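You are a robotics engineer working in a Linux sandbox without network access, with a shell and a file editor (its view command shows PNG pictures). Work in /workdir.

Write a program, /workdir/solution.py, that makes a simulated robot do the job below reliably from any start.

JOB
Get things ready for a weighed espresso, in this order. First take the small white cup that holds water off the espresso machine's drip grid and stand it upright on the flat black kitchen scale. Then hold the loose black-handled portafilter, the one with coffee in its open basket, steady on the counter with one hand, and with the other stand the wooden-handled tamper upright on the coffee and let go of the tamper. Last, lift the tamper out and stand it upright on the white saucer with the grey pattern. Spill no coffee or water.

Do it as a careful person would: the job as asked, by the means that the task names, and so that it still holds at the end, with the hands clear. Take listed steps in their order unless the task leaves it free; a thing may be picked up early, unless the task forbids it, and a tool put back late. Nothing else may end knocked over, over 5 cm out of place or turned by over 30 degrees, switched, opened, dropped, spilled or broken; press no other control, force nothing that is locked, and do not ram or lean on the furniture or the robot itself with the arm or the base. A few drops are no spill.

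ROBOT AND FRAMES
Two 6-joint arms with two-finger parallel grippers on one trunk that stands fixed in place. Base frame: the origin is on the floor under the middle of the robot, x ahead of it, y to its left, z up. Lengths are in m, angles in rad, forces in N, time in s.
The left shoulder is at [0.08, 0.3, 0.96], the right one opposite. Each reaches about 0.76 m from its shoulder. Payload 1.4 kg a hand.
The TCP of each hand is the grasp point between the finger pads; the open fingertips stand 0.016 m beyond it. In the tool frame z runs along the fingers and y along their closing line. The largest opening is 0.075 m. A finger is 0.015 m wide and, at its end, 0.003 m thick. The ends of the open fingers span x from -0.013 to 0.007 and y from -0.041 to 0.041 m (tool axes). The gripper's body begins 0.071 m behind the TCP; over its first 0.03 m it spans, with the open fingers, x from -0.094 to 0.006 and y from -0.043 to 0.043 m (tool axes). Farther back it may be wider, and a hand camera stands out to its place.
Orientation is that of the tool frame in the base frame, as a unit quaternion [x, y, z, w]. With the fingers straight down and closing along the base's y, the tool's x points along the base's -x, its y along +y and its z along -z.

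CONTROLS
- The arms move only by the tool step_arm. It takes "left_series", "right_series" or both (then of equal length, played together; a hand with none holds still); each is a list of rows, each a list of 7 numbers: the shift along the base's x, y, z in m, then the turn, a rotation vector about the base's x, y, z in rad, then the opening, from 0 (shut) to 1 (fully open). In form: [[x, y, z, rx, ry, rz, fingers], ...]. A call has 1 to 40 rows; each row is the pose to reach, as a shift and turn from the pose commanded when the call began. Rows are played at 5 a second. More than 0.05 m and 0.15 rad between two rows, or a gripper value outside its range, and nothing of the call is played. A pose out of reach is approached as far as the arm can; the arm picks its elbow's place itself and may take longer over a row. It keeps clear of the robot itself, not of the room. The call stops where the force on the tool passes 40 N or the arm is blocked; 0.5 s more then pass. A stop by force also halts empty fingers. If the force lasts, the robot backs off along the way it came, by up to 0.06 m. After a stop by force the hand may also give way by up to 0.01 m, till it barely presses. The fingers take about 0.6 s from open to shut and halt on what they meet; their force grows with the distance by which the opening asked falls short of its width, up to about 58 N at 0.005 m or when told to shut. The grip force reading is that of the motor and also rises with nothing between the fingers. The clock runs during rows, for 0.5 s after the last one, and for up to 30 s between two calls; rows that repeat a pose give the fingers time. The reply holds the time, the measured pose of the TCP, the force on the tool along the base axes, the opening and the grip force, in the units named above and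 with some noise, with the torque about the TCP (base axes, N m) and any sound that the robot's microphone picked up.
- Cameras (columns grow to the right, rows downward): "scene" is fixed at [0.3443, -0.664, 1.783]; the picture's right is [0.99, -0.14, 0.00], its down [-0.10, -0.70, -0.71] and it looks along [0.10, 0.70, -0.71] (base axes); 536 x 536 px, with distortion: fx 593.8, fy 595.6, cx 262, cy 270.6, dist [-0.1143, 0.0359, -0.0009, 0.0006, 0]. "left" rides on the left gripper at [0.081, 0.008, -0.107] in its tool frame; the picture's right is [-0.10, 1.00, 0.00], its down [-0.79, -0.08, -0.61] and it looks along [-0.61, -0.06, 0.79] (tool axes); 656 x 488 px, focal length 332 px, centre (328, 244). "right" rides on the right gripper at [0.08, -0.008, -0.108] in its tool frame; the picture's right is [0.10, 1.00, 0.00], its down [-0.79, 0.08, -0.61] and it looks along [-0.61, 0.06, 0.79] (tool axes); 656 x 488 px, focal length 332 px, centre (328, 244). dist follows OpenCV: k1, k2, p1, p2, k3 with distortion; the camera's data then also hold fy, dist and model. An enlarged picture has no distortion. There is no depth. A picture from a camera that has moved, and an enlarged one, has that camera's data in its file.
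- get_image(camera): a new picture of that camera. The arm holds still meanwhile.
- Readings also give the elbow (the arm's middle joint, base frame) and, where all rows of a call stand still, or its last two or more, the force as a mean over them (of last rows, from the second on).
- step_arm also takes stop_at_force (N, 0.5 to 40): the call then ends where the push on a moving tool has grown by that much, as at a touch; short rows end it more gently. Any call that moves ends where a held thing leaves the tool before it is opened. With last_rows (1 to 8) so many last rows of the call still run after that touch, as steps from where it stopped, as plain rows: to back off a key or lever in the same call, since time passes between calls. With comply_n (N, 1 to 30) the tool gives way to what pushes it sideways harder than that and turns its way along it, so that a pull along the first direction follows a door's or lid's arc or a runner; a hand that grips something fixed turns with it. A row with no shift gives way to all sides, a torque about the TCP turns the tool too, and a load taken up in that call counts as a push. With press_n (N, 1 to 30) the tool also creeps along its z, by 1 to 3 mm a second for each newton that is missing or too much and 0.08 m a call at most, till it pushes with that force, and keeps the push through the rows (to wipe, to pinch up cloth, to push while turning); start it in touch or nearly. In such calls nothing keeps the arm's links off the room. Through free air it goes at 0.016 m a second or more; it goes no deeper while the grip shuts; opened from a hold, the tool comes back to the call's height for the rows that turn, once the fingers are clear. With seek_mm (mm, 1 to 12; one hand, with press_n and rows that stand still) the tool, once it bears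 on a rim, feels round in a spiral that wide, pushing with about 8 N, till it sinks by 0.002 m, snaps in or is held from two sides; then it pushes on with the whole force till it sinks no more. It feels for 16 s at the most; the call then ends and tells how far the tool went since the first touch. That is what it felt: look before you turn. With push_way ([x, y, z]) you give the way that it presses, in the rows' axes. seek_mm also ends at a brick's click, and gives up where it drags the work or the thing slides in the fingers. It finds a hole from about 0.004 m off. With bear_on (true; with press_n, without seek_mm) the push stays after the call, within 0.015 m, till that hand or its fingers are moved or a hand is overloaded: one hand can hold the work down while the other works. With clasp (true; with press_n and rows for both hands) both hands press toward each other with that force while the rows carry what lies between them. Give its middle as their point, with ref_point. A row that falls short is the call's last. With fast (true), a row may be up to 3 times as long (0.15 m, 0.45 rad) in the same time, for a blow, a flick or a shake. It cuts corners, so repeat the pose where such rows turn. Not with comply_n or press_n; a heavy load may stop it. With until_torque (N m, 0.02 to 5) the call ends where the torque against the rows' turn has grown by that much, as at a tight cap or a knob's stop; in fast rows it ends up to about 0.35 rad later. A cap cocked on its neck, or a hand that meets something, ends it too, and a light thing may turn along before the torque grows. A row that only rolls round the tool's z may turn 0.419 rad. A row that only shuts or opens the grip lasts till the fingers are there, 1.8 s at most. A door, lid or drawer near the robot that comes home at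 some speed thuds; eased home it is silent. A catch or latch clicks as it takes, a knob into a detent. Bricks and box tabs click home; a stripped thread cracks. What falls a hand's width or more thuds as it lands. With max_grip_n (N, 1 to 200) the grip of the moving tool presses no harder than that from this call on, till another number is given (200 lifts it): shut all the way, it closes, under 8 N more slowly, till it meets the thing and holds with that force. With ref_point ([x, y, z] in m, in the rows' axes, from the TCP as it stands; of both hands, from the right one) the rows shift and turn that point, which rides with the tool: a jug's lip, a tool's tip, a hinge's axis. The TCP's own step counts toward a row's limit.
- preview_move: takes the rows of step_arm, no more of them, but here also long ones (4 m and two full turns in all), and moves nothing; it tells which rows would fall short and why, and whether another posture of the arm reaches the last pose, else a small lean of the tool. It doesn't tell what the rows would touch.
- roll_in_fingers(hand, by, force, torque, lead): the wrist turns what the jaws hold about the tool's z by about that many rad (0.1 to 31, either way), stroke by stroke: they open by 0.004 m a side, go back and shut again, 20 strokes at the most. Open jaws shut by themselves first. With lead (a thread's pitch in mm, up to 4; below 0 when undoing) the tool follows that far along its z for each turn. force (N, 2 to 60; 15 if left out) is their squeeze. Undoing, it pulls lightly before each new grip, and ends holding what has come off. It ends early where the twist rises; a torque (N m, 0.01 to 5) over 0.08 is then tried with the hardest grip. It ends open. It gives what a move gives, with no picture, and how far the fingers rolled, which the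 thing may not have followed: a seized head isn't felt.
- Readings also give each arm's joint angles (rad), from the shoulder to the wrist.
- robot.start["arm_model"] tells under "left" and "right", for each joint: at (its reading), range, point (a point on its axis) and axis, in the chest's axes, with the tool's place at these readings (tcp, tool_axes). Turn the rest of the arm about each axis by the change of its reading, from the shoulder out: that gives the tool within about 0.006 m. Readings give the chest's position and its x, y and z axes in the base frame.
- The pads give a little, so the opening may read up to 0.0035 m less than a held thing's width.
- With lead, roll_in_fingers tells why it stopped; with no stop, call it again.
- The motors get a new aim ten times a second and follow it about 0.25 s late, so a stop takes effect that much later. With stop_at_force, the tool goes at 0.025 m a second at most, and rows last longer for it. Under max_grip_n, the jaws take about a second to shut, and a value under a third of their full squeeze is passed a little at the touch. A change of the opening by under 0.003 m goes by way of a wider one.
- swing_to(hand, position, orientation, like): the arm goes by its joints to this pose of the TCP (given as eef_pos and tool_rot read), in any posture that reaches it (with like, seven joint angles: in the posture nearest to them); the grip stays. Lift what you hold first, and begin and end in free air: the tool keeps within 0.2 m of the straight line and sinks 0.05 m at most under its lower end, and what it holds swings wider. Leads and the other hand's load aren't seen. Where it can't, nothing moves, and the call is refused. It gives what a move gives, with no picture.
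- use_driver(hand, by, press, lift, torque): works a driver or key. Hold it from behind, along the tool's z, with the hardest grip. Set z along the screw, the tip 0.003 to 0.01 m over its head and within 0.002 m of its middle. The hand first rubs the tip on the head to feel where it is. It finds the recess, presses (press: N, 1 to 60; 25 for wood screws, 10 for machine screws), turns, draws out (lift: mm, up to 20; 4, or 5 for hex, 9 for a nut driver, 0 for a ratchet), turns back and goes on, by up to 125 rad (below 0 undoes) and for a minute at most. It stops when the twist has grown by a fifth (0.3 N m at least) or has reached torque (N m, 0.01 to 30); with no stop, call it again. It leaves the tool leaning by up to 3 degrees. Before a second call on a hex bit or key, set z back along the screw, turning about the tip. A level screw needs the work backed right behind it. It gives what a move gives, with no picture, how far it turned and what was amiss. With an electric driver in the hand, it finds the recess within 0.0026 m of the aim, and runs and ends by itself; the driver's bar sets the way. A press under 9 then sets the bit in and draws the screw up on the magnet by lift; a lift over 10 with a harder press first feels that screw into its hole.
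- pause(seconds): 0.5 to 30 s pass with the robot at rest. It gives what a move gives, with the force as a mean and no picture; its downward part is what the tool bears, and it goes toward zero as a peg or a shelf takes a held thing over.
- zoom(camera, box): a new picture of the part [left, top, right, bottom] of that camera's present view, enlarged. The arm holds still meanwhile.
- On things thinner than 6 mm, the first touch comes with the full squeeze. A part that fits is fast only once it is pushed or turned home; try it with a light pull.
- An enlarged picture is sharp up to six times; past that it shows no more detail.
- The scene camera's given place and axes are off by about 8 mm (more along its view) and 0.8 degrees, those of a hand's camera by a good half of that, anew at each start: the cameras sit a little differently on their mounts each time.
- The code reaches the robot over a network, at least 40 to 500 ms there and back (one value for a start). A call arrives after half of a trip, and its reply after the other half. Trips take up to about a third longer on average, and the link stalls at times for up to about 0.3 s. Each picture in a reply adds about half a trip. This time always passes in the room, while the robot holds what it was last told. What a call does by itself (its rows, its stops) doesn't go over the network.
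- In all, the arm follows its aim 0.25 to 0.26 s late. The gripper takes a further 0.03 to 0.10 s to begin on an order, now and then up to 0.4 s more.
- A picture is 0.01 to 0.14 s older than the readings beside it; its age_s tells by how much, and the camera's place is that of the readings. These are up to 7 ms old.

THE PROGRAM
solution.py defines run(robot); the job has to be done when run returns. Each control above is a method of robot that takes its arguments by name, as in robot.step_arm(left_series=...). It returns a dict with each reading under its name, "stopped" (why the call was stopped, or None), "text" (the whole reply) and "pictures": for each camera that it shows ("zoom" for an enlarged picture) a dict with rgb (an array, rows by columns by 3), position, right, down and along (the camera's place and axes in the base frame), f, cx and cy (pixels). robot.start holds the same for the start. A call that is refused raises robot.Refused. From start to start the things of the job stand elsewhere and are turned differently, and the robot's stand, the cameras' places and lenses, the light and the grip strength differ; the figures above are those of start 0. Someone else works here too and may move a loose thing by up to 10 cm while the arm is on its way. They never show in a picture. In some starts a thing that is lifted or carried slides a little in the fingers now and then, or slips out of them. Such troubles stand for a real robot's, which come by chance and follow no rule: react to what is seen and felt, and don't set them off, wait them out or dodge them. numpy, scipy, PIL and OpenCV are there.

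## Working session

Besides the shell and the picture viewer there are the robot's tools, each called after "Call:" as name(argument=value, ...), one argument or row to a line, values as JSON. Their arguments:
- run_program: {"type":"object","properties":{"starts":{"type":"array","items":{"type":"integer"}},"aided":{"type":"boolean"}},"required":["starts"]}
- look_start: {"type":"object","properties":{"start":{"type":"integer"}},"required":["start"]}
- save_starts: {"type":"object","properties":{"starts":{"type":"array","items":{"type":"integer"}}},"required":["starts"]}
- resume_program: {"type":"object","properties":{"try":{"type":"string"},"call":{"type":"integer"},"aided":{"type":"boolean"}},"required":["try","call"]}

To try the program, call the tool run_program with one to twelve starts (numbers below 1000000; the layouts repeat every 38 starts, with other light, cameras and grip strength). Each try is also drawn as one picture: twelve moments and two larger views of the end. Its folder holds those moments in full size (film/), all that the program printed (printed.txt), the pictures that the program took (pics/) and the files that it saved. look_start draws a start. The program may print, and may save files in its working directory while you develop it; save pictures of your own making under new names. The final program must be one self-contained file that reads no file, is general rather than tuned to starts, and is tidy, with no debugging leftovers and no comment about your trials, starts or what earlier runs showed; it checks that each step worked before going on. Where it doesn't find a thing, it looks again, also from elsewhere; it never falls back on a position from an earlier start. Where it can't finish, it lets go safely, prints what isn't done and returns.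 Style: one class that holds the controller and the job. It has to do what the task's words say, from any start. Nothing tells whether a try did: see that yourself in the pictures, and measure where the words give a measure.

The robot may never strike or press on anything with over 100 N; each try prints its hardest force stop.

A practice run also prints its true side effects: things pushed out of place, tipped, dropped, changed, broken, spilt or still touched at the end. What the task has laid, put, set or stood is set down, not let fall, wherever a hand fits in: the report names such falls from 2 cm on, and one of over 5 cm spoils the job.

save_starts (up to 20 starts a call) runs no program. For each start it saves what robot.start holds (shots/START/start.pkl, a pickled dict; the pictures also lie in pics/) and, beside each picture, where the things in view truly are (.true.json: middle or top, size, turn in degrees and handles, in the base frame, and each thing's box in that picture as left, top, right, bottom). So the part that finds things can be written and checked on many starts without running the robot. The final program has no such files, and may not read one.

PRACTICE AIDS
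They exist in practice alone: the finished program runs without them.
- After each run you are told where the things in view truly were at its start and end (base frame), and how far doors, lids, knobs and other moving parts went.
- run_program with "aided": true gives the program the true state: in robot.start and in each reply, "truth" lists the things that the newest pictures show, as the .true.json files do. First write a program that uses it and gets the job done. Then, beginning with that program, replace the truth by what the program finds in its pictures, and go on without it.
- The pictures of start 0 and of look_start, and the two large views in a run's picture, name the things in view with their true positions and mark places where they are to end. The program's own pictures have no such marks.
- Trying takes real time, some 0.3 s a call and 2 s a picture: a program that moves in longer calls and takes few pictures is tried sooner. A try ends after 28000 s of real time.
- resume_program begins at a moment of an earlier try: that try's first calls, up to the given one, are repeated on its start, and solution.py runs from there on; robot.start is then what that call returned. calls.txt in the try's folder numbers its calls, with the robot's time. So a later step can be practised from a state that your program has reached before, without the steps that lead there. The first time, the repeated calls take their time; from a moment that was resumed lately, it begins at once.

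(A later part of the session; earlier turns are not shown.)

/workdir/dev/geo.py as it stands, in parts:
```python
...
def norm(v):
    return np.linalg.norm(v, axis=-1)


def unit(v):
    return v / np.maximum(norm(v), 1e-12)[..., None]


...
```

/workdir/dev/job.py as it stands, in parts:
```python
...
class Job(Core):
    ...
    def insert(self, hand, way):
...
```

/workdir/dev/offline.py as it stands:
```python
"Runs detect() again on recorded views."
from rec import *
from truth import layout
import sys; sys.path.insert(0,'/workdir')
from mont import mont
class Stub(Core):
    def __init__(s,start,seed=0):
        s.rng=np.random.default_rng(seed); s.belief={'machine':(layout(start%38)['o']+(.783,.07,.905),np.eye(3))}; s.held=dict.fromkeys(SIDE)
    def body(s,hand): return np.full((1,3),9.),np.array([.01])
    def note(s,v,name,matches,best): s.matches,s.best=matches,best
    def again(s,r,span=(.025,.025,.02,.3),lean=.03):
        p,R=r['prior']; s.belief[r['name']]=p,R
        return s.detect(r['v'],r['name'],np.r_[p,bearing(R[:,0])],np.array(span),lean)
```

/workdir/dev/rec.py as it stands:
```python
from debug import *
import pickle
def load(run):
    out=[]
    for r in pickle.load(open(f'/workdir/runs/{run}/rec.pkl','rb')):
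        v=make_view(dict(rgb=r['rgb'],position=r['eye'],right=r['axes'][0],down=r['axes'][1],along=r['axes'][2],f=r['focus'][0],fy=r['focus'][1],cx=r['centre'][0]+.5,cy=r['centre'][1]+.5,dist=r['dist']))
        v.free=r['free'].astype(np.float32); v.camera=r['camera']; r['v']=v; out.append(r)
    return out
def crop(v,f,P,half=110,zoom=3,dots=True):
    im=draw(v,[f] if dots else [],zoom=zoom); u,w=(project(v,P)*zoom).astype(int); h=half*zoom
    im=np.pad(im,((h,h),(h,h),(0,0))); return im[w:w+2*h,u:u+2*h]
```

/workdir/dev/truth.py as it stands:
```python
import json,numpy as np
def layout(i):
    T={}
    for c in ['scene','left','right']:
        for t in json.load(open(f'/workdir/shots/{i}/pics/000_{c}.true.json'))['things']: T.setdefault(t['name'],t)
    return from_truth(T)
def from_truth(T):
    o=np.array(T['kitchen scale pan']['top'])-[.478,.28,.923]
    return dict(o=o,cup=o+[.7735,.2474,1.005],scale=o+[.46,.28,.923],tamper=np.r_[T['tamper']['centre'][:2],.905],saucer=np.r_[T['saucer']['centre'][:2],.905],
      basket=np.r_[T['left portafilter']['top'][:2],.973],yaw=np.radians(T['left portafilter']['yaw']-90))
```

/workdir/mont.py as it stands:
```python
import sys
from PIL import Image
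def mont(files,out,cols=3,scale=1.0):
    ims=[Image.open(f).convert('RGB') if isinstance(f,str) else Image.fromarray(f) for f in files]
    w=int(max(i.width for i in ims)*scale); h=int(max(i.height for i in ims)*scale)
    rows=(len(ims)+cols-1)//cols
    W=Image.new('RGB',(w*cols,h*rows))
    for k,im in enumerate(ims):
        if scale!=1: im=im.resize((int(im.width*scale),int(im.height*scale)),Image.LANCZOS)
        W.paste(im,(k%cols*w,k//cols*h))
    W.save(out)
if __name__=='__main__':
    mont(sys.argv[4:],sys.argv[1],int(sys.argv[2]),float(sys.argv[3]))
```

```bash
cd /workdir; cut -c1-190 runs/016_start0/log.txt | grep -v '^     ->.*XXX' | tail -n +20 | head -150
```

```text
     -> [ 0.5109 -0.0015  0.9732] err [0.9 0.5 0.2] tilt [-0.1 -0.1] cam b [-3.1 -0.6  4. ] w [-0.6  0.2  0.5]
  see 9 (#6) scene saucer [q1.00 s0.97 v1.00] d [ 1.5  5.8 -4.5] r [ 0.5  0.1 -7.4] sd [ 1.7  6.2 10.2]
     -> [ 0.4469 -0.1659  0.9051] err [0.9 1.1 0.1] tilt [ 0. -0.] cam b [-3.8 -2.1  5.2] w [-0.6  0.1  0.5]
   #7 t20.2 l n3 d [9.3 2.1 6.4] p [0.3168, 0.3024, 1.1397] F [1.5, 0.1, 0.8] w 0.0751 0.1   
   #8 t21.2 r n2 d [-2.1 -4.9  2.3] p [0.3095, -0.3048, 1.1322] F [2.3, -0.8, 3.5] w 0.0751 0.0   
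plan cup left [0.726 0.25  1.005] 0.0138 swing 0 pitch 14
   #9 t43.0 r n2 d [-1.7  1.2 -7.4] p [0.3083, -0.3029, 1.1282] F [-0.3, 0.1, 1.7] w 0.0751 0.0   
   #10 t44.0 l n2 d [0. 0. 0.] p [0.3166, 0.3026, 1.1394] F [2.0, -0.8, 1.5] w 0.0751 0.0 {'max_grip_n': 200}  
   #11 t49.0 l n22 d [364.7 -47.1 -36.2] p [0.6782, 0.2569, 1.105] F [-5.3, 0.0, -0.2] w 0.0751 0.2   
  see 10 (#12) left cup [q0.45 s0.53 v1.00] [q0.82 s0.47 v1.00] [q0.53 s0.25 v1.00] [q0.80 s0.47 v1.00] d [-17.3 -13.7  17.4] r [-3.2 -0.2  0.1] sd [0.9 0.4 0.3]
     -> [0.7694 0.2442 1.0054] err [-4.1 -3.1  0.4] tilt [ 0.  -0.1] cam b [  9.1   6.6 -26.7] w [ 3.4  4.8 -4.2]
   #13 t52.6 l n7 d [ 21.9 -15.4 -26. ] p [0.6998, 0.241, 1.0792] F [-4.5, 1.1, -0.7] w 0.0751 0.1   
  see 11 (#14) left cup [q0.80 s0.58 v1.00] [q0.79 s0.54 v1.00] [q0.78 s0.58 v1.00] d [-2.4  1.7 -0.8] r [-1.9  1.   1.5] sd [0.7 0.4 0.2]
     -> [0.7692 0.2444 1.0054] err [-4.3 -3.   0.4] tilt [-0.  -0.1] cam b [ 10.4   4.5 -26.1] w [ 4.   4.7 -4.1]
   #15 t55.4 l n6 d [ 26.7   4.9 -12.5] p [0.7281, 0.2423, 1.0723] F [-5.8, -0.3, -1.5] w 0.0751 0.0   
  see 12 (#16) left cup [q0.43 s0.44 v0.97] [q0.87 s0.41 v0.98] d [ 1.6  4.8 -0.8] r [-1.8 -0.7 -1.4] sd [0.6 0.3 0.2]
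     -> [0.7691 0.2445 1.0054] err [-4.4 -2.9  0.4] tilt [ 0.  -0.2] cam b [  9.1  -0.6 -25.2] w [ 4.5  4.9 -3.7]
   #17 t58.0 l n6 d [ 29.4   3.1 -10.4] p [0.7576, 0.2453, 1.0644] F [-7.2, -0.8, -0.6] w 0.0751 0.1   
  see 13 (#18) left cup [q0.65 s0.26 v0.91] [q0.22 s0.23 v0.83] [q0.28 s0.21 v0.56] [q0.67 s0.26 v0.91] d [2.9 0.  0.9] r [-1.2  0.1 16.3] sd [0.5 0.4 0.2]
  see 14 (#18) left cup [q0.17 s0.49 v0.55] [q0.29 s0.44 v0.69] [q0.31 s0.44 v0.67] d [ 87.5 -39.5 -16.2] r [-0.2 -0.4 -7.4] sd [3.1 1.1 1. ]
miss [ 2.0787 -0.0659  0.7373]
   #19 t63.0 l n6 d [0. 0. 0.] p [0.7577, 0.2458, 1.0642] F [-6.8, 0.1, -0.8] w 0.0605 28.5 {'max_grip_n': 30}  
** taken espresso cup [0.777, 0.235, 1.032] y-76 t0 portafilter [0.581, 0.0, 0.938] y92 t2 tamper [0.452, 0.105, 0.948] y127 t0
   #20 t64.8 l n6 d [-16.7   1.4  17.8] p [0.7459, 0.2468, 1.0658] F [8.1, -0.8, 1.5] w 0.0605 27.8   
   #21 t66.2 l n4 d [-4.6  0.2  4.5] p [0.7422, 0.247, 1.066] F [2.3, -0.7, -1.0] w 0.0605 28.7   
   #22 t67.6 l n4 d [ 1.8 -0.3 16.4] p [0.7394, 0.2476, 1.0678] F [-1.3, -0.5, -1.4] w 0.0605 28.4   
   #23 t68.8 l n3 d [ 5.5 -0.5 -9.8] p [0.7423, 0.2471, 1.0677] F [2.6, -0.4, 0.3] w 0.0605 28.4   
   #24 t70.0 l n3 d [-1.7 -0.  22.7] p [0.7422, 0.2474, 1.0756] F [-12.4, 0.9, -6.7] w 0.0605 28.4   
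  see 15 (#25) left cup [q0.29 s0.31 v0.75] [q0.34 s0.27 v0.81] [q0.86 s0.27 v0.59] d [ 4.5 -1.   2.6] r [-1.3 -1.9 17.6] sd [0.4 0.4 0.2]
     -> [0.7555 0.2456 1.0182] err [-5.1 -1.6  2.2] tilt [ 1.1 -1.3] cam b [  7.1  -0.1 -26.5] w [ 4.6  5.1 -4. ]
** lifted espresso cup [0.763, 0.237, 1.042] y-77 t0 portafilter [0.581, 0.0, 0.938] y92 t2 tamper [0.452, 0.105, 0.948] y127 t0
bring pitch 17 swing 0 lean 0 merit 0.024
   #26 t72.7 l n4 d [-28.7   5.4   2.4] p [0.7148, 0.2517, 1.0799] F [3.3, -0.8, -1.4] w 0.0605 28.4   
  see 16 (#27) left cup [q0.86 s0.27 v0.58] [q0.38 s0.24 v0.69] d [ 0.3  0.7 -1. ] r [ 0.6 -0.2  3.1] sd [0.4 0.4 0.2]
     -> [0.7276 0.2509 1.0216] err [-5.  -0.3  4.6] tilt [0.1 0.1] cam b [  7.   -0.1 -26.4] w [ 4.6  5.  -4. ]
   #28 t74.8 l n3 d [-2.  -6.5 -4.5] p [0.7134, 0.2485, 1.0757] F [7.0, 0.1, -0.2] w 0.0605 28.0   
   #29 t75.8 l n2 d [ 0.2  7.6 -0.4] p [0.713, 0.2523, 1.0743] F [6.2, -1.1, -0.9] w 0.0605 28.3   
  see 17 (#30) left cup [q0.86 s0.26 v0.58] d [-0.  -0.  -0.2] r [ 0.1 -0.3  1.1] sd [0.4 0.4 0.2]
     -> [0.7258 0.2513 1.0158] err [-4.8  0.1  4.8] tilt [ 0.2 -0.1] cam b [  7.   -0.1 -26.4] w [ 4.6  5.  -4. ]
   #31 t77.6 l n3 d [  1.8  -6.7 -16.2] p [0.7129, 0.2497, 1.0698] F [-0.5, 0.7, -1.4] w 0.0605 28.5   
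   #32 t78.4 l n1 d [ 0.  0. -2.] p [0.7128, 0.2496, 1.0688] F [3.9, -0.6, 0.9] w 0.0605 28.1   
** down espresso cup [0.733, 0.242, 1.035] y-76 t2 portafilter [0.581, 0.0, 0.938] y92 t2 tamper [0.452, 0.105, 0.948] y127 t0
   #33 t79.8 l n3 d [ 0.  0. -3.] p [0.7122, 0.2498, 1.0646] F [-0.8, 0.3, -1.0] w 0.0605 28.6 {'stop_at_force': 5} stopped in row 3 (left hand): the force on the tool changed by as much as 
** down espresso cup [0.732, 0.242, 1.032] y-76 t2 portafilter [0.581, 0.0, 0.938] y92 t2 tamper [0.452, 0.105, 0.948] y127 t0
   #34 t81.0 l n2 d [0. 0. 0.] p [0.7124, 0.2498, 1.0655] F [-1.3, 0.1, 0.5] w 0.0745 0.1 {'max_grip_n': 200}  
   #35 t83.4 l n9 d [-49.2   2.   17.8] p [0.6654, 0.2526, 1.0766] F [5.3, -0.7, 1.0] w 0.0745 0.1   
   #36 t84.4 l n2 d [-0.7  0.6  3.6] p [0.6644, 0.2529, 1.0795] F [3.2, -0.1, 0.4] w 0.0745 0.1   
  see 18 (#37) left cup [q0.82 s0.64 v1.00] [q0.47 s0.55 v1.00] [q0.81 s0.49 v1.00] [q0.81 s0.64 v1.00] d [-3.  -2.9 -0. ] r [-1.2  0.1  3.3] sd [0.6 0.4 0.2]
     -> [0.7235 0.2476 1.005 ] err [-5.8 -4.5 -0. ] tilt [-0. -0.] cam b [  8.6   1.3 -26.3] w [ 5.1  5.  -4.3]
** stood espresso cup [0.732, 0.242, 1.032] y-75 t0 portafilter [0.581, 0.0, 0.938] y92 t2 tamper [0.452, 0.105, 0.948] y127 t0
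plan cup left None 0.0183 swing 0 pitch 32
   #38 t87.7 r n2 d [ 2.7 -2.2 13.5] p [0.3101, -0.3046, 1.1357] F [0.4, 0.2, -3.1] w 0.0751 0.0   
   #39 t88.9 r n3 d [ -3.9   1.2 -16. ] p [0.3079, -0.3042, 1.1277] F [-0.3, -2.4, 0.7] w 0.0751 0.0   
   #40 t89.9 l n2 d [0. 0. 0.] p [0.6643, 0.2527, 1.0798] F [2.5, 0.3, -0.2] w 0.0745 0.0 {'max_grip_n': 200}  
   #41 t91.7 l n6 d [-33.3   3.3  61.4] p [0.6288, 0.2549, 1.1523] F [0.7, -1.1, 0.4] w 0.0745 0.0   
  see 19 (#42) left cup [q0.82 s0.84 v1.00] [q0.84 s0.76 v1.00] [q0.87 s0.70 v1.00] d [ 3.5  3.6 -1.5] r [-0.   0.7  2.7] sd [0.9 0.3 0.4]
     -> [0.7236 0.2475 1.005 ] err [-5.7 -4.6  0. ] tilt [-0. -0.] cam b [  5.3  -1.3 -25.4] w [ 5.   4.8 -4.9]
   #43 t96.1 l n12 d [ 37.9   0.4 -61.6] p [0.6636, 0.2531, 1.0906] F [-2.3, 0.1, -0.4] w 0.0745 0.0   
   #44 t97.1 l n2 d [ 3.5 -0.7 11.7] p [0.6677, 0.2534, 1.0999] F [5.3, 0.0, 2.5] w 0.0745 0.0   
   #45 t98.1 l n2 d [-8.5 -1.1 -5.2] p [0.6645, 0.2529, 1.0943] F [5.3, -0.7, 2.6] w 0.0745 0.0   
  see 20 (#46) left cup [q0.77 s0.52 v1.00] [q0.53 s0.50 v1.00] [q0.79 s0.39 v1.00] [q0.81 s0.52 v1.00] d [ 2.4  1.3 -0.7] r [-0.2 -0.2 -0.4] sd [0.8 0.3 0.1]
     -> [0.7236 0.2476 1.005 ] err [-5.7 -4.5  0. ] tilt [-0. -0.] cam b [  3.5  -2.8 -24.8] w [ 5.1  4.8 -4.7]
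   #47 t101.7 l n7 d [ 31.9   0.5 -19.6] p [0.6926, 0.2517, 1.0801] F [-9.5, 1.2, -3.8] w 0.0745 0.0   
  see 21 (#48) left cup [q0.45 s0.39 v0.89] [q0.53 s0.36 v1.00] [q0.57 s0.34 v0.98] [q0.60 s0.34 v0.98] d [-4.7 -1.4 -0.4] r [ 0.4 -0.5 10.8] sd [0.7 0.3 0.2]
     -> [0.7235 0.2474 1.005 ] err [-5.8 -4.7 -0. ] tilt [-0. -0.] cam b [  6.8  -1.1 -24.2] w [ 5.   4.9 -5.7]
   #49 t104.7 l n6 d [ 21.2  -8.1 -18.9] p [0.7136, 0.2479, 1.0567] F [-12.8, 1.7, -5.3] w 0.0745 0.1   
   #50 t105.8 l n2 d [ 1.5  0.6 19.5] p [0.7167, 0.2486, 1.0704] F [14.6, -1.0, 4.3] w 0.0745 0.1   
   #51 t107.0 l n3 d [ -2.7   3.7 -16.5] p [0.7131, 0.249, 1.057] F [-6.3, 0.2, -1.9] w 0.0745 0.0   
   #52 t108.0 l n2 d [ 1.5 -3.9 -3. ] p [0.7133, 0.2473, 1.0604] F [-10.4, 0.5, -3.8] w 0.0745 0.0   
  see 22 (#53) left cup [q0.46 s0.33 v0.93] [q0.30 s0.31 v0.64] [q0.63 s0.28 v1.00] [q0.69 s0.28 v0.99] d [ 9.6 -0.4  2.6] r [-1.2  0.6 11.2] sd [0.5 0.3 0.2]
  see 23 (#53) left cup [q0.68 s0.47 v0.72] [q0.42 s0.43 v0.77] [q0.65 s0.40 v0.60] [q0.67 s0.47 v0.72] d [  57.9 -118.   -16.3] r [   0.9   -2.5 -160. ] sd [1.9 1.3 0.2]
   MOVED cup [ 0.0579 -0.118 ]
     -> [0.7804 0.1301 1.0039] err [  51.1 -122.    -1.1] tilt [0.  0.1] cam b [  6.4  -0.7 -11.1] w [ 4.4  4.8 -5.7]
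TROUBLE the cup is not where it was
   #54 t116.3 l n25 d [-412.7   55.7   88.1] p [0.3048, 0.3012, 1.1409] F [0.0, -0.6, -2.7] w 0.0745 0.0   
   #55 t117.3 r n2 d [-1.1 -1.  12.6] p [0.3074, -0.3041, 1.1339] F [-0.1, 1.7, -2.1] w 0.0751 0.1   
plan cup left [0.726 0.21  1.005] -0.0053 swing -29 pitch 7
   #56 t138.1 r n2 d [ 3.5  0.4 -7.1] p [0.3098, -0.3046, 1.1296] F [2.4, -0.2, 1.8] w 0.0751 0.0   
   #57 t139.1 l n2 d [0. 0. 0.] p [0.3049, 0.3015, 1.1422] F [1.0, -0.4, -2.0] w 0.0745 0.0 {'max_grip_n': 200}  
   #58 t144.7 l n25 d [ 399.6 -104.6  -56.5] p [0.6993, 0.1989, 1.0906] F [-6.5, -0.6, -1.0] w 0.0745 0.0   
  see 24 (#59) left cup [q0.40 s0.47 v1.00] [q0.41 s0.45 v1.00] [q0.50 s0.41 v0.76] [q0.68 s0.41 v0.81] d [ 34.5  -0.4 -16.2] r [-1.2 -4.9 13.8] sd [2.4 1.8 0.3]
   MOVED cup [ 0.0345 -0.0004]
     -> [0.812  0.1298 1.0036] err [  82.8 -122.3   -1.4] tilt [-0.1  0.1] cam b [ 6.8 -0.8  9.2] w [ 4.5  7.2 -5.8]
TROUBLE the cup is not where it was
   #60 t151.9 l n25 d [-399.8  106.8   33.9] p [0.3032, 0.3031, 1.1172] F [1.7, -0.7, -1.4] w 0.0745 0.1   
   #61 t152.9 r n2 d [-0.7  0.5 -0. ] p [0.3083, -0.3041, 1.1298] F [-1.7, 1.2, -3.7] w 0.0751 0.1   
plan cup left None -0.0359 swing -14 pitch 5
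Traceback (most recent call last):
  File "solution.py", line 13, in run
    b.work()
    ~~~~~~^^
  File "/workdir/dev/job.py", line 335, in work
    self.persist(self.relocate, 'cup', 'scale', PAN)
    ~~~~~~~~~~~~^^^^^^^^^^^^^^^^^^^^^^^^^^^^^^^^^^^^
  File "/workdir/dev/job.py", line 331, in persist
    return step(*args)
  File "/workdir/dev/job.py", line 248, in relocate
    hand, rot, spot = self.plan_leg(name, {hand: leaning(merit) for hand, merit in ends.items()} if name == 'cup' else ends)
                      ~~~~~~~~~~~~~^^^^^^^^^^^^^^^^^^^^^^^^^^^^^^^^^^^^^^^^^^^^^^^^^^^^^^^^^^^^^^^^^^^^^^^^^^^^^^^^^^^^^^^^^
  File "/workdir/dev/job.py", line 77, in plan_leg
    raise RuntimeError(f'no hand can take the {name} where it has to go')
RuntimeError: no hand can take the cup where it has to go

real 280 s, calls 61
```

```bash
cd /workdir/runs/016_start0/fits; python3 /workdir/mont.py /tmp/a.png 3 .8 010* 013* 016* 020* 022* 023*; cd /workdir; grep -v '^   #\|^     ->' runs/016_start10/log.txt | cut -c1-170 | tail -n +14 | head -90
```

```text
  see 11 (#14) left cup [q0.85 s0.65 v0.76] d [-1.2 -2.4 -1.3] r [-0.6 -0.8  1.4] sd [1.  0.5 0.5]
  see 12 (#16) left cup [q0.53 s0.39 v0.64] [q0.33 s0.38 v0.50] [q0.21 s0.35 v0.59] [q0.76 s0.39 v0.63] d [ 1.4 -2.1  0.1] r [-0.5 -1.   1.3] sd [1.3 0.7 0.6]
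miss [-1.3233 -2.2781 -0.9117]
** taken espresso cup [0.778, 0.237, 1.032] y-79 t0 portafilter [0.444, -0.001, 0.938] y-98 t2 tamper [0.406, 0.141, 0.948] y-79 t0
** lifted espresso cup [0.766, 0.238, 1.042] y-79 t1 portafilter [0.444, -0.001, 0.938] y-98 t2 tamper [0.406, 0.141, 0.948] y-79 t0
bring pitch 7 swing -29 lean 0 merit 0.021
  see 13 (#30) left cup [q0.17 s0.39 v0.87] [q0.21 s0.32 v0.71] [q0.23 s0.31 v0.83] [q0.21 s0.31 v0.83] d [ -3.5 -15.4  -3.6] r [-0.2  1.8 13.8] sd [1.9 0.8 0.5]
  see 14 (#32) left cup [q0.17 s0.31 v0.73] [q0.11 s0.31 v0.79] [q0.09 s0.12 v0.80] [q0.18 s0.31 v0.73] d [-31.3 -15.   -5.8] r [-3.2  2.8 14.1] sd [2.1 0.9 0.6]
** down espresso cup [0.4, 0.443, 0.937] y-80 t3 portafilter [0.444, -0.001, 0.938] y-98 t2 tamper [0.406, 0.141, 0.948] y-79 t0
** down espresso cup [0.399, 0.442, 0.933] y-80 t3 portafilter [0.444, -0.001, 0.938] y-98 t2 tamper [0.406, 0.141, 0.948] y-79 t0
** down espresso cup [0.4, 0.443, 0.932] y-80 t4 portafilter [0.444, -0.001, 0.938] y-98 t2 tamper [0.406, 0.141, 0.948] y-79 t0
** down espresso cup [0.401, 0.444, 0.932] y-80 t5 portafilter [0.444, -0.001, 0.938] y-98 t2 tamper [0.406, 0.141, 0.948] y-79 t0
** down espresso cup [0.402, 0.445, 0.932] y-80 t5 portafilter [0.444, -0.001, 0.938] y-98 t2 tamper [0.406, 0.141, 0.948] y-79 t0
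** down espresso cup [0.403, 0.445, 0.932] y-80 t6 portafilter [0.444, -0.001, 0.938] y-98 t2 tamper [0.406, 0.141, 0.948] y-79 t0
** down espresso cup [0.404, 0.445, 0.932] y-80 t6 portafilter [0.444, -0.001, 0.938] y-98 t2 tamper [0.406, 0.141, 0.948] y-79 t0
  see 15 (#43) left cup [q0.17 s0.40 v0.83] [q0.25 s0.36 v0.99] [q0.15 s0.34 v0.81] [q0.28 s0.36 v1.00] d [0.8 8.4 9.9] r [  0.4   0.5 -16.1] sd [2.2 1.4 0.9]
  see 16 (#43) left cup [q0.35 s0.47 v0.75] [q0.33 s0.45 v0.74] [q0.22 s0.43 v0.83] [q0.35 s0.47 v0.76] d [  18.8 -149.    28.9] r [-1.7  0.3 -0.9] sd [2.  1.5 1.1]
** stood espresso cup [0.405, 0.449, 0.932] y-80 t0 portafilter [0.444, -0.001, 0.938] y-98 t2 tamper [0.406, 0.141, 0.948] y-79 t0
plan cup left None 0.0190 swing -59 pitch 37
  see 17 (#47) left cup [q0.46 s0.47 v1.00] [q0.55 s0.43 v1.00] [q0.41 s0.38 v1.00] [q0.72 s0.43 v1.00] d [ -1.5 -18.7  11.8] r [-1.8  2.6 13.2] sd [1.  0.9 0.4]
  see 18 (#49) left cup [q0.58 s0.49 v1.00] [q0.60 s0.47 v1.00] [q0.51 s0.40 v1.00] [q0.65 s0.47 v1.00] d [-8.7 13.2  4.2] r [ 1.1 -0.4 -6.3] sd [0.5 0.4 0.2]
  see 19 (#51) left cup [q0.66 s0.32 v1.00] [q0.38 s0.32 v1.00] [q0.46 s0.22 v0.90] [q0.72 s0.32 v1.00] d [ 2.6 -2.6 -5.3] r [-1.5  1.8 -6.4] sd [0.6 0.4 0.1]
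  see 20 (#53) left cup [q0.29 s0.30 v0.79] [q0.24 s0.26 v0.85] [q0.24 s0.26 v0.82] [q0.30 s0.30 v0.80] d [12.3  4.3  6. ] r [  0.8   0.5 -10.5] sd [0.7 0.6 0.3]
  see 21 (#53) left cup [q0.31 s0.59 v0.84] [q0.27 s0.56 v0.74] [q0.33 s0.55 v0.93] [q0.30 s0.55 v0.93] d [113.   63.9   2.3] r [ -1.2  -1.  103. ] sd [1.7 0.5 0.4]
miss [ 1.2162 -0.9596 -0.489 ]
** taken espresso cup [0.404, 0.447, 0.932] y-79 t0 portafilter [0.444, -0.001, 0.938] y-98 t2 tamper [0.406, 0.141, 0.948] y-79 t0
  see 22 (#60) left cup [q0.28 s0.26 v0.76] [q0.21 s0.23 v0.84] [q0.25 s0.20 v0.76] [q0.29 s0.26 v0.73] d [22.1 -1.9  6. ] r [  0.4  -3.  -10.5] sd [0.8 0.7 0.3]
** lifted espresso cup [0.389, 0.451, 0.939] y-79 t2 portafilter [0.444, -0.001, 0.938] y-98 t2 tamper [0.406, 0.141, 0.948] y-79 t0
bring pitch 37 swing 0 lean 0 merit 0.019
  see 23 (#63) left cup [q0.35 s0.26 v0.65] [q0.23 s0.21 v0.79] [q0.35 s0.20 v0.56] [q0.40 s0.26 v0.52] d [-8.7  9.3  0.9] r [  3.4  -1.1 -10.9] sd [0.6 0.6 0.7]
  see 24 (#68) left cup [q0.29 s0.24 v0.80] [q0.15 s0.23 v0.70] [q0.18 s0.23 v0.87] [q0.32 s0.24 v0.75] d [-4.2 13.2  4. ] r [ 2.4 -4.8 -3.1] sd [0.6 0.6 0.3]
** down espresso cup [0.485, 0.269, 0.956] y-48 t3 portafilter [0.444, -0.001, 0.938] y-98 t2 tamper [0.406, 0.141, 0.948] y-79 t0
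** down espresso cup [0.484, 0.269, 0.954] y-48 t3 portafilter [0.444, -0.001, 0.938] y-98 t2 tamper [0.406, 0.141, 0.948] y-79 t0
** down espresso cup [0.484, 0.269, 0.952] y-48 t3 portafilter [0.444, -0.001, 0.938] y-98 t2 tamper [0.406, 0.141, 0.948] y-79 t0
** down espresso cup [0.485, 0.269, 0.951] y-48 t3 portafilter [0.444, -0.001, 0.938] y-98 t2 tamper [0.406, 0.141, 0.948] y-79 t0
** down espresso cup [0.486, 0.269, 0.951] y-48 t3 portafilter [0.444, -0.001, 0.938] y-98 t2 tamper [0.406, 0.141, 0.948] y-79 t0
** down espresso cup [0.488, 0.269, 0.951] y-48 t3 portafilter [0.444, -0.001, 0.938] y-98 t2 tamper [0.406, 0.141, 0.948] y-79 t0
** down espresso cup [0.489, 0.269, 0.951] y-48 t3 portafilter [0.444, -0.001, 0.938] y-98 t2 tamper [0.406, 0.141, 0.948] y-79 t0
  see 25 (#83) left cup [q0.38 s0.53 v0.83] [q0.54 s0.49 v0.77] [q0.45 s0.48 v0.79] [q0.52 s0.49 v0.79] d [26.8 27.8 21.7] r [  0.1  -2.1 -20.9] sd [1.9 0.9 0.6]
  see 26 (#83) left cup [q0.34 s0.49 v0.97] [q0.36 s0.49 v0.83] [q0.54 s0.48 v0.77] [q0.49 s0.48 v0.79] d [26.8 28.  21.7] r [  0.2  -2.1 -32.5] sd [1.9 0.9 0.6]
** stood espresso cup [0.489, 0.268, 0.95] y-48 t0 portafilter [0.444, -0.001, 0.938] y-98 t2 tamper [0.406, 0.141, 0.948] y-79 t0
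hold 0.023
hold 0.023 right 285
plan tamper left None 0.0165 swing -59 pitch 35
  see 27 (#87) right portafilter [q0.92 s0.79 v1.00] d [ 59.4 -11.6 -24.4] r [ 2.   4.1 -2. ] sd [7.  1.3 1.2]
   MOVED portafilter [ 0.0594 -0.0116]
TROUBLE the portafilter is not where it was
hold 0.014
hold 0.014 left 393
plan tamper left [ 0.393 -0.1    0.905] 0.0168 swing 0 pitch 52
  see 28 (#93) left tamper [q0.92 s0.96 v0.85] d [ 9.1 20.9  0.7] r [ 3.4 -2.1 -4.8] sd [0.7 0.3 0.7]
  see 29 (#96) left tamper [q0.93 s0.90 v1.00] d [-1.9 -0.3 -1.5] r [ 1.1 -1.   3.4] sd [0.4 0.3 0.4]
  see 30 (#98) left tamper [q0.92 s0.91 v1.00] d [-1.6 -1.6 -0.4] r [ 0.9 -0.6 -3.8] sd [0.4 0.2 0.3]
  see 31 (#100) left tamper [q0.85 s0.92 v1.00] d [-0.6 -0.3  0.4] r [ 0.6 -0.4 -2.9] sd [0.3 0.2 0.2]
miss [0.3433 0.3539 0.5224]
** taken espresso cup [0.489, 0.268, 0.95] y-48 t0 portafilter [0.444, -0.001, 0.938] y-98 t2 tamper [0.406, 0.141, 0.948] y-79 t0
  see 32 (#104) left tamper [q0.85 s0.55 v0.85] [q0.85 s0.46 v0.85] [q0.85 s0.55 v0.85] d [ 0.5  0.5 -0.3] r [ 0.4 -0.3  8.4] sd [0.3 0.2 0.2]
** lifted espresso cup [0.489, 0.268, 0.95] y-48 t0 portafilter [0.444, -0.001, 0.938] y-98 t2 tamper [0.406, 0.141, 0.981] y-79 t0
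bring pitch 52 swing 0 lean 0 merit 0.025
  see 33 (#107) left tamper [q0.45 s0.58 v0.87] [q0.48 s0.50 v0.84] [q0.87 s0.50 v0.85] d [-0.8 -0.5  0.1] r [-0.2 -0.3 -0.1] sd [0.3 0.3 0.2]
  see 34 (#113) left tamper [q0.85 s0.57 v0.85] d [-0.5 -0.1 -0. ] r [-0.2 -0.2  5.9] sd [0.3 0.3 0.2]
** down espresso cup [0.489, 0.268, 0.95] y-48 t0 portafilter [0.444, -0.001, 0.938] y-98 t2 tamper [0.388, -0.106, 0.953] y-105 t3
** down espresso cup [0.489, 0.268, 0.95] y-48 t0 portafilter [0.444, -0.001, 0.938] y-98 t2 tamper [0.387, -0.105, 0.95] y-105 t3
  see 35 (#123) left tamper [q0.92 s0.93 v1.00] d [4.8 2.4 3.7] r [  1.2  -2.8 -13.7] sd [0.3 0.3 0.3]
plan tamper right None 0.0229 swing 45 pitch 37
  see 36 (#128) left portafilter [q0.67 s0.91 v0.98] [q0.74 s0.91 v0.97] [q0.74 s0.91 v0.97] d [-25.8  18.3  -3.6] r [ 0.4 -0.5  4.8] sd [3.4 0.6 1. ]
  see 37 (#131) left portafilter [q0.44 s0.73 v1.00] [q0.43 s0.73 v1.00] d [-10.2  -3.6  -6. ] r [ 2.5  2.3 -0.8] sd [2.3 1.  0.3]
  see 38 (#131) left portafilter [q0.75 s0.73 v1.00] [q0.83 s0.71 v1.00] [q0.56 s0.71 v1.00] [q0.81 s0.71 v1.00] d [ 28.2 -10.6   3.4] r [ 1.2  1.5 -2.8] sd [4.3 1.1 0.3]
   MOVED portafilter [ 0.0282 -0.0106]
  see 39 (#133) left portafilter [q0.86 s0.64 v1.00] d [26.9 -3.5  0.8] r [ 0.3 -0.8  3.1] sd [4.2 1.3 0.2]
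   MOVED portafilter [ 0.0269 -0.0035]
TROUBLE the portafilter is not where it was
hold -1.000
turn left grip 85 to [0.52  0.    0.972] 180 shift 0.019 hold 0.023 1
  see 40 (#139) left portafilter [q0.53 s0.52 v0.88] [q0.43 s0.51 v0.96] [q0.40 s0.50 v0.96] [q0.74 s0.52 v0.88] d [-87.2  12.3  -6.3] r [ 0.2  1.5 -5. ] sd [1.4 0.6 0.6]
   MOVED portafilter [-0.0872  0.0123]
Traceback (most recent call last):
  File "solution.py", line 13, in run
    b.work()
    ~~~~~~^^
  File "/workdir/dev/job.py", line 337, in work
    self.persist(self.tamp)
    ~~~~~~~~~~~~^^^^^^^^^^^
  File "/workdir/dev/job.py", line 331, in persist
    return step(*args)
  File "/workdir/dev/job.py", line 276, in tamp
    self.shift_portafilter(*self.plan_turn())
    ~~~~~~~~~~~~~~~~~~~~~~^^^^^^^^^^^^^^^^^^^
  File "/workdir/dev/job.py", line 259, in shift_portafilter
    self.grasp_handle(hand, grip)
```

View /tmp/a.png

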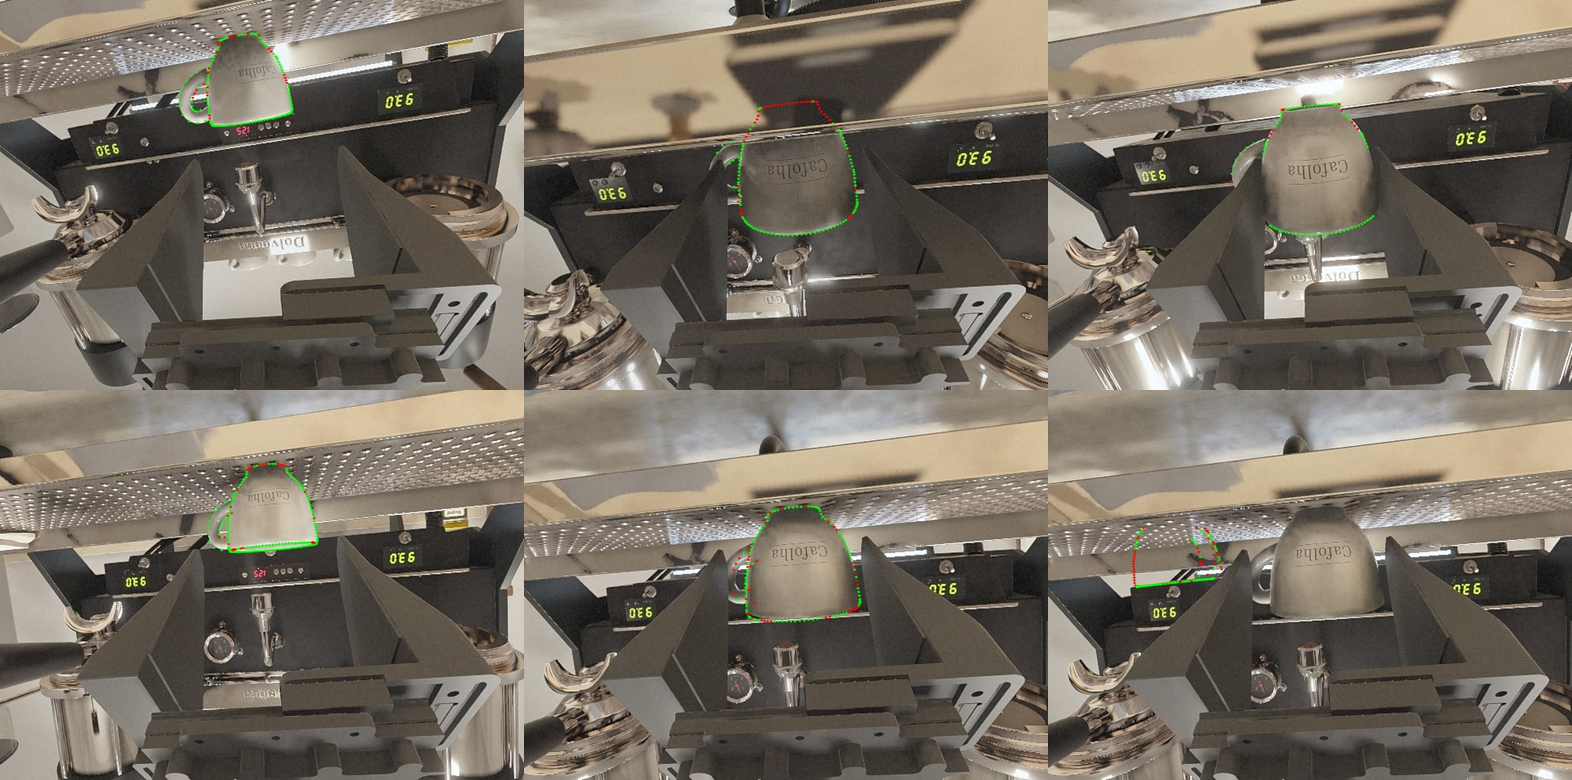

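```bash
cd /workdir/runs/016_start10/fits; python3 /workdir/mont.py /tmp/a.png 4 .7 013* 015* 017* 019* 020* 023* 025* 027* 036* 037* 038* 040*
```

```text
(no output)
```

View /tmp/a.png

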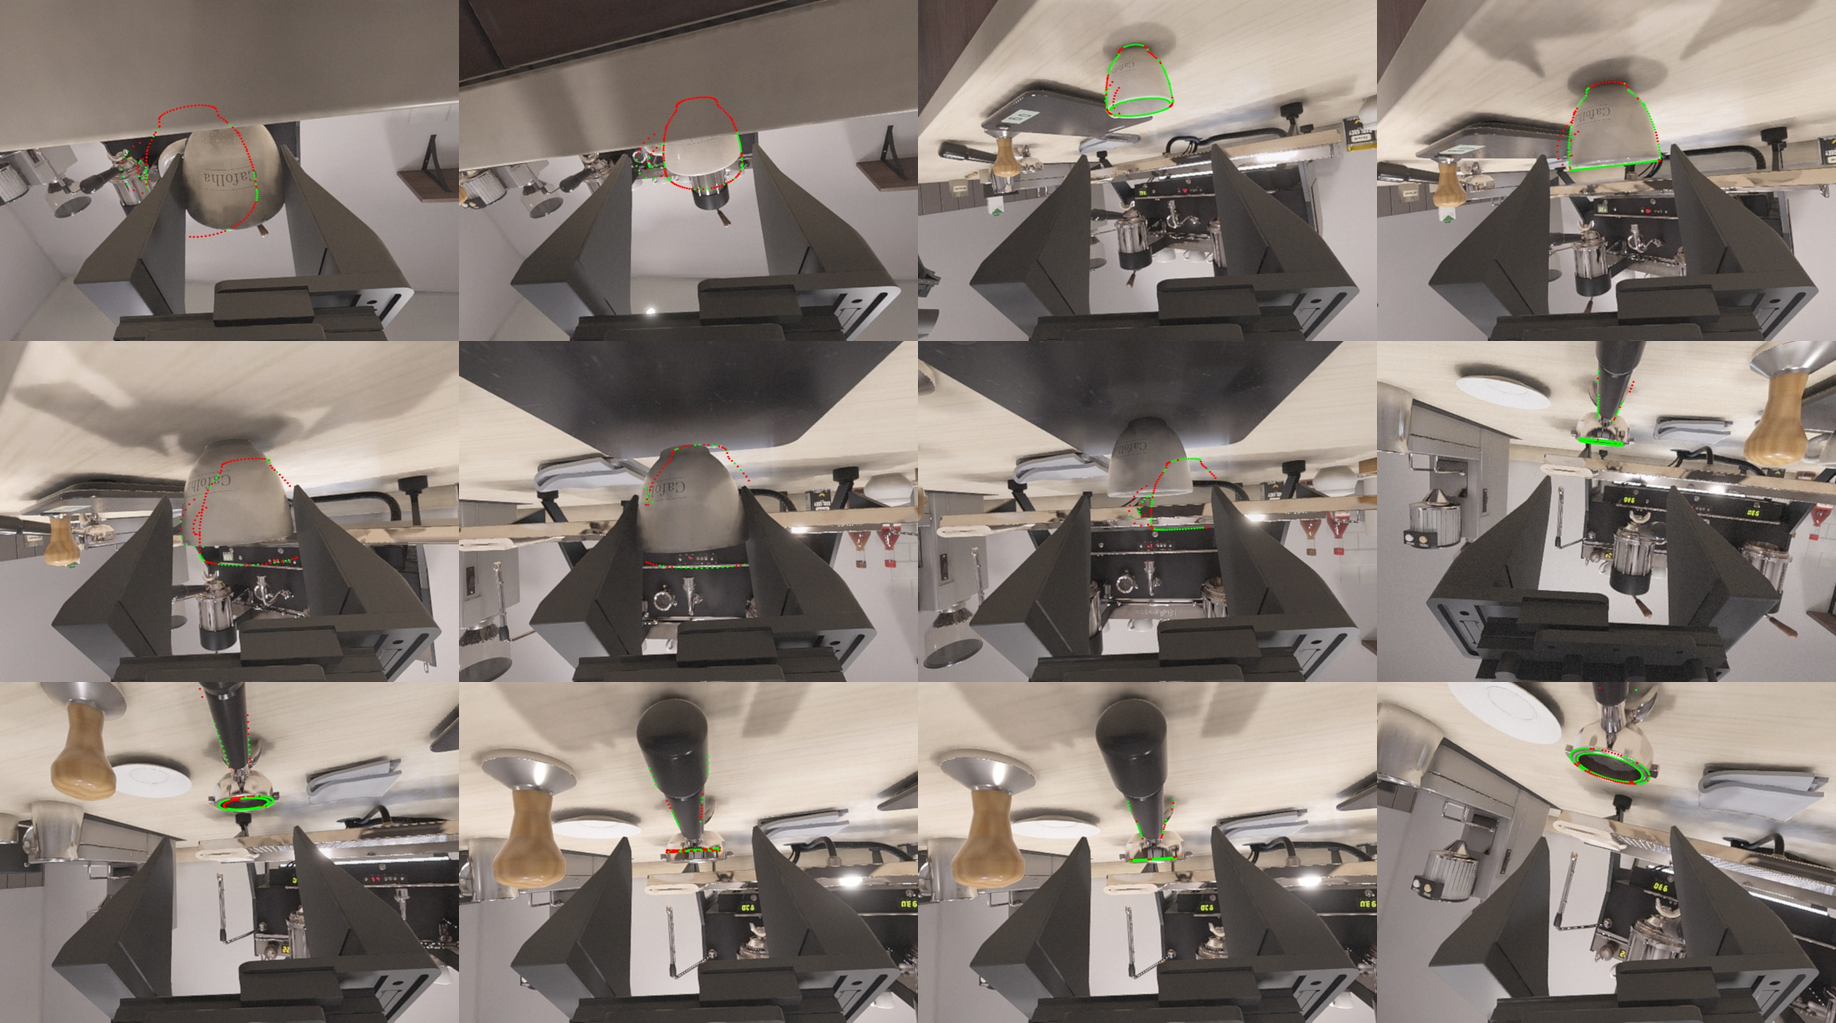

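```bash
cd /workdir; cat > /tmp/l.py <<'E'
import sys; sys.path.insert(0,'/workdir/dev')
from offline import *
import glob,os
for f in sorted(glob.glob('/workdir/runs/*/rec.pkl')):
    run=f.split('/')[-2]; R=pickle.load(open(f,'rb'))
    from collections import Counter
    print(run,dict(Counter((r['name'],r['camera'][0]) for r in R if r['camera']!='scene')), [ (r['k'],round(float(np.degrees(np.arcsin(unit(r['eye']-r['prior'][0])[2])))),round(float(norm(r['eye']-r['prior'][0])),2)) for r in R if r['name']=='portafilter' and r['camera']!='scene' and r['prior']][:14])
E
python3 /tmp/l.py; du -sh runs
```

```text
596M	runsTraceback (most recent call last):
  File "/tmp/l.py", line 7, in <module>
    print(run,dict(Counter((r['name'],r['camera'][0]) for r in R if r['camera']!='scene')), [ (r['k'],round(float(np.degrees(np.arcsin(unit(r['eye']-r['prior'][0])[2])))),round(float(norm(r['eye']-r['prior'][0])),2)) for r in R if r['name']=='portafilter' and r['camera']!='scene' and r['prior']][:14])
                   ~~~~~~~^^^^^^^^^^^^^^^^^^^^^^^^^^^^^^^^^^^^^^^^^^^^^^^^^^^^^^^^^^^^^^^
    self.update(iterable, **kwds)
    ~~~~~~~~~~~^^^^^^^^^^^^^^^^^^
    _count_elements(self, iterable)
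    ~~~~~~~~~~~~~~~^^^^^^^^^^^^^^^^
  File "/tmp/l.py", line 7, in <genexpr>
    print(run,dict(Counter((r['name'],r['camera'][0]) for r in R if r['camera']!='scene')), [ (r['k'],round(float(np.degrees(np.arcsin(unit(r['eye']-r['prior'][0])[2])))),round(float(norm(r['eye']-r['prior'][0])),2)) for r in R if r['name']=='portafilter' and r['camera']!='scene' and r['prior']][:14])
                                                                    ~^^^^^^^^^^
KeyError: 'camera'
```

```bash
cd /workdir; sed -i "s/    from collections/    if not R or 'camera' not in R[0]: continue\n    from collections/" /tmp/l.py; python3 /tmp/l.py; df -h /workdir | tail -1
```

```text
010_start0 {('scale', 'l'): 1, ('tamper', 'l'): 1, ('portafilter', 'l'): 5, ('saucer', 'l'): 1, ('scale', 'r'): 1, ('tamper', 'r'): 1, ('portafilter', 'r'): 4, ('saucer', 'r'): 1, ('cup', 'l'): 7} [(3, 27, 0.47), (7, 28, 0.46), (13, 43, 0.2), (14, 35, 0.21), (15, 34, 0.2), (16, 27, 0.21), (17, 35, 0.2), (18, 34, 0.2), (19, 27, 0.2)]
010_start10 {('scale', 'l'): 1, ('tamper', 'l'): 1, ('portafilter', 'l'): 2, ('saucer', 'l'): 1, ('scale', 'r'): 1, ('tamper', 'r'): 1, ('portafilter', 'r'): 4, ('saucer', 'r'): 1, ('cup', 'l'): 6} [(3, 25, 0.48), (7, 27, 0.46), (13, 26, 0.2), (14, 33, 0.2), (15, 33, 0.2), (16, 26, 0.21)]
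011_start10 {('scale', 'l'): 1, ('tamper', 'l'): 1, ('portafilter', 'l'): 1, ('saucer', 'l'): 1, ('scale', 'r'): 1, ('tamper', 'r'): 1, ('portafilter', 'r'): 1, ('saucer', 'r'): 1, ('cup', 'l'): 5} [(3, 25, 0.49), (7, 26, 0.48)]
012_start10 {('scale', 'l'): 1, ('tamper', 'l'): 39, ('portafilter', 'l'): 1} [(3, 25, 0.49)]
012_start35 {('scale', 'l'): 1, ('tamper', 'l'): 39, ('portafilter', 'l'): 1} [(3, 26, 0.47)]
013_start35 {('scale', 'l'): 1, ('tamper', 'l'): 1, ('portafilter', 'l'): 1, ('portafilter', 'r'): 1, ('saucer', 'r'): 1, ('cup', 'l'): 10} [(3, 25, 0.49), (4, 27, 0.46)]
015_start35 {('scale', 'l'): 1, ('tamper', 'l'): 1, ('portafilter', 'l'): 1, ('cup', 'l'): 11} [(3, 25, 0.49)]
016_start0 {('scale', 'l'): 1, ('tamper', 'l'): 1, ('portafilter', 'l'): 1, ('portafilter', 'r'): 1, ('saucer', 'r'): 1, ('cup', 'l'): 15} [(3, 26, 0.5), (4, 25, 0.49)]
016_start10 {('scale', 'l'): 1, ('tamper', 'l'): 9, ('portafilter', 'l'): 6, ('portafilter', 'r'): 2, ('saucer', 'r'): 1, ('cup', 'l'): 17} [(3, 24, 0.5), (4, 26, 0.49), (27, 7, 0.33), (36, 13, 0.34), (37, 3, 0.3), (38, 3, 0.3), (39, 0, 0.28), (40, 12, 0.3)]
/dev/vda        252G  2.2G   79G   3% /
```

```bash
cd /workdir; cat > /tmp/l2.py <<'E'
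import sys; sys.path.insert(0,'/workdir/dev')
from offline import *
ims=[]
for run,ks in (('010_start0',(13,16,19)),('010_start10',(13,15)),('016_start10',(37,40,27))):
    R={r['k']:r for r in load(run)}
    for k in ks:
        r=R[k]; p,rot=(r['found'] or r['prior'])[:2]
        ims.append(crop(r['v'],None,p+rot@vec(.04,0,-.025),125,2,False)[::-1,::-1].copy())
mont(ims,'/tmp/a.png',4,.95)
E
python3 /tmp/l2.py
```

```text
(no output)
```

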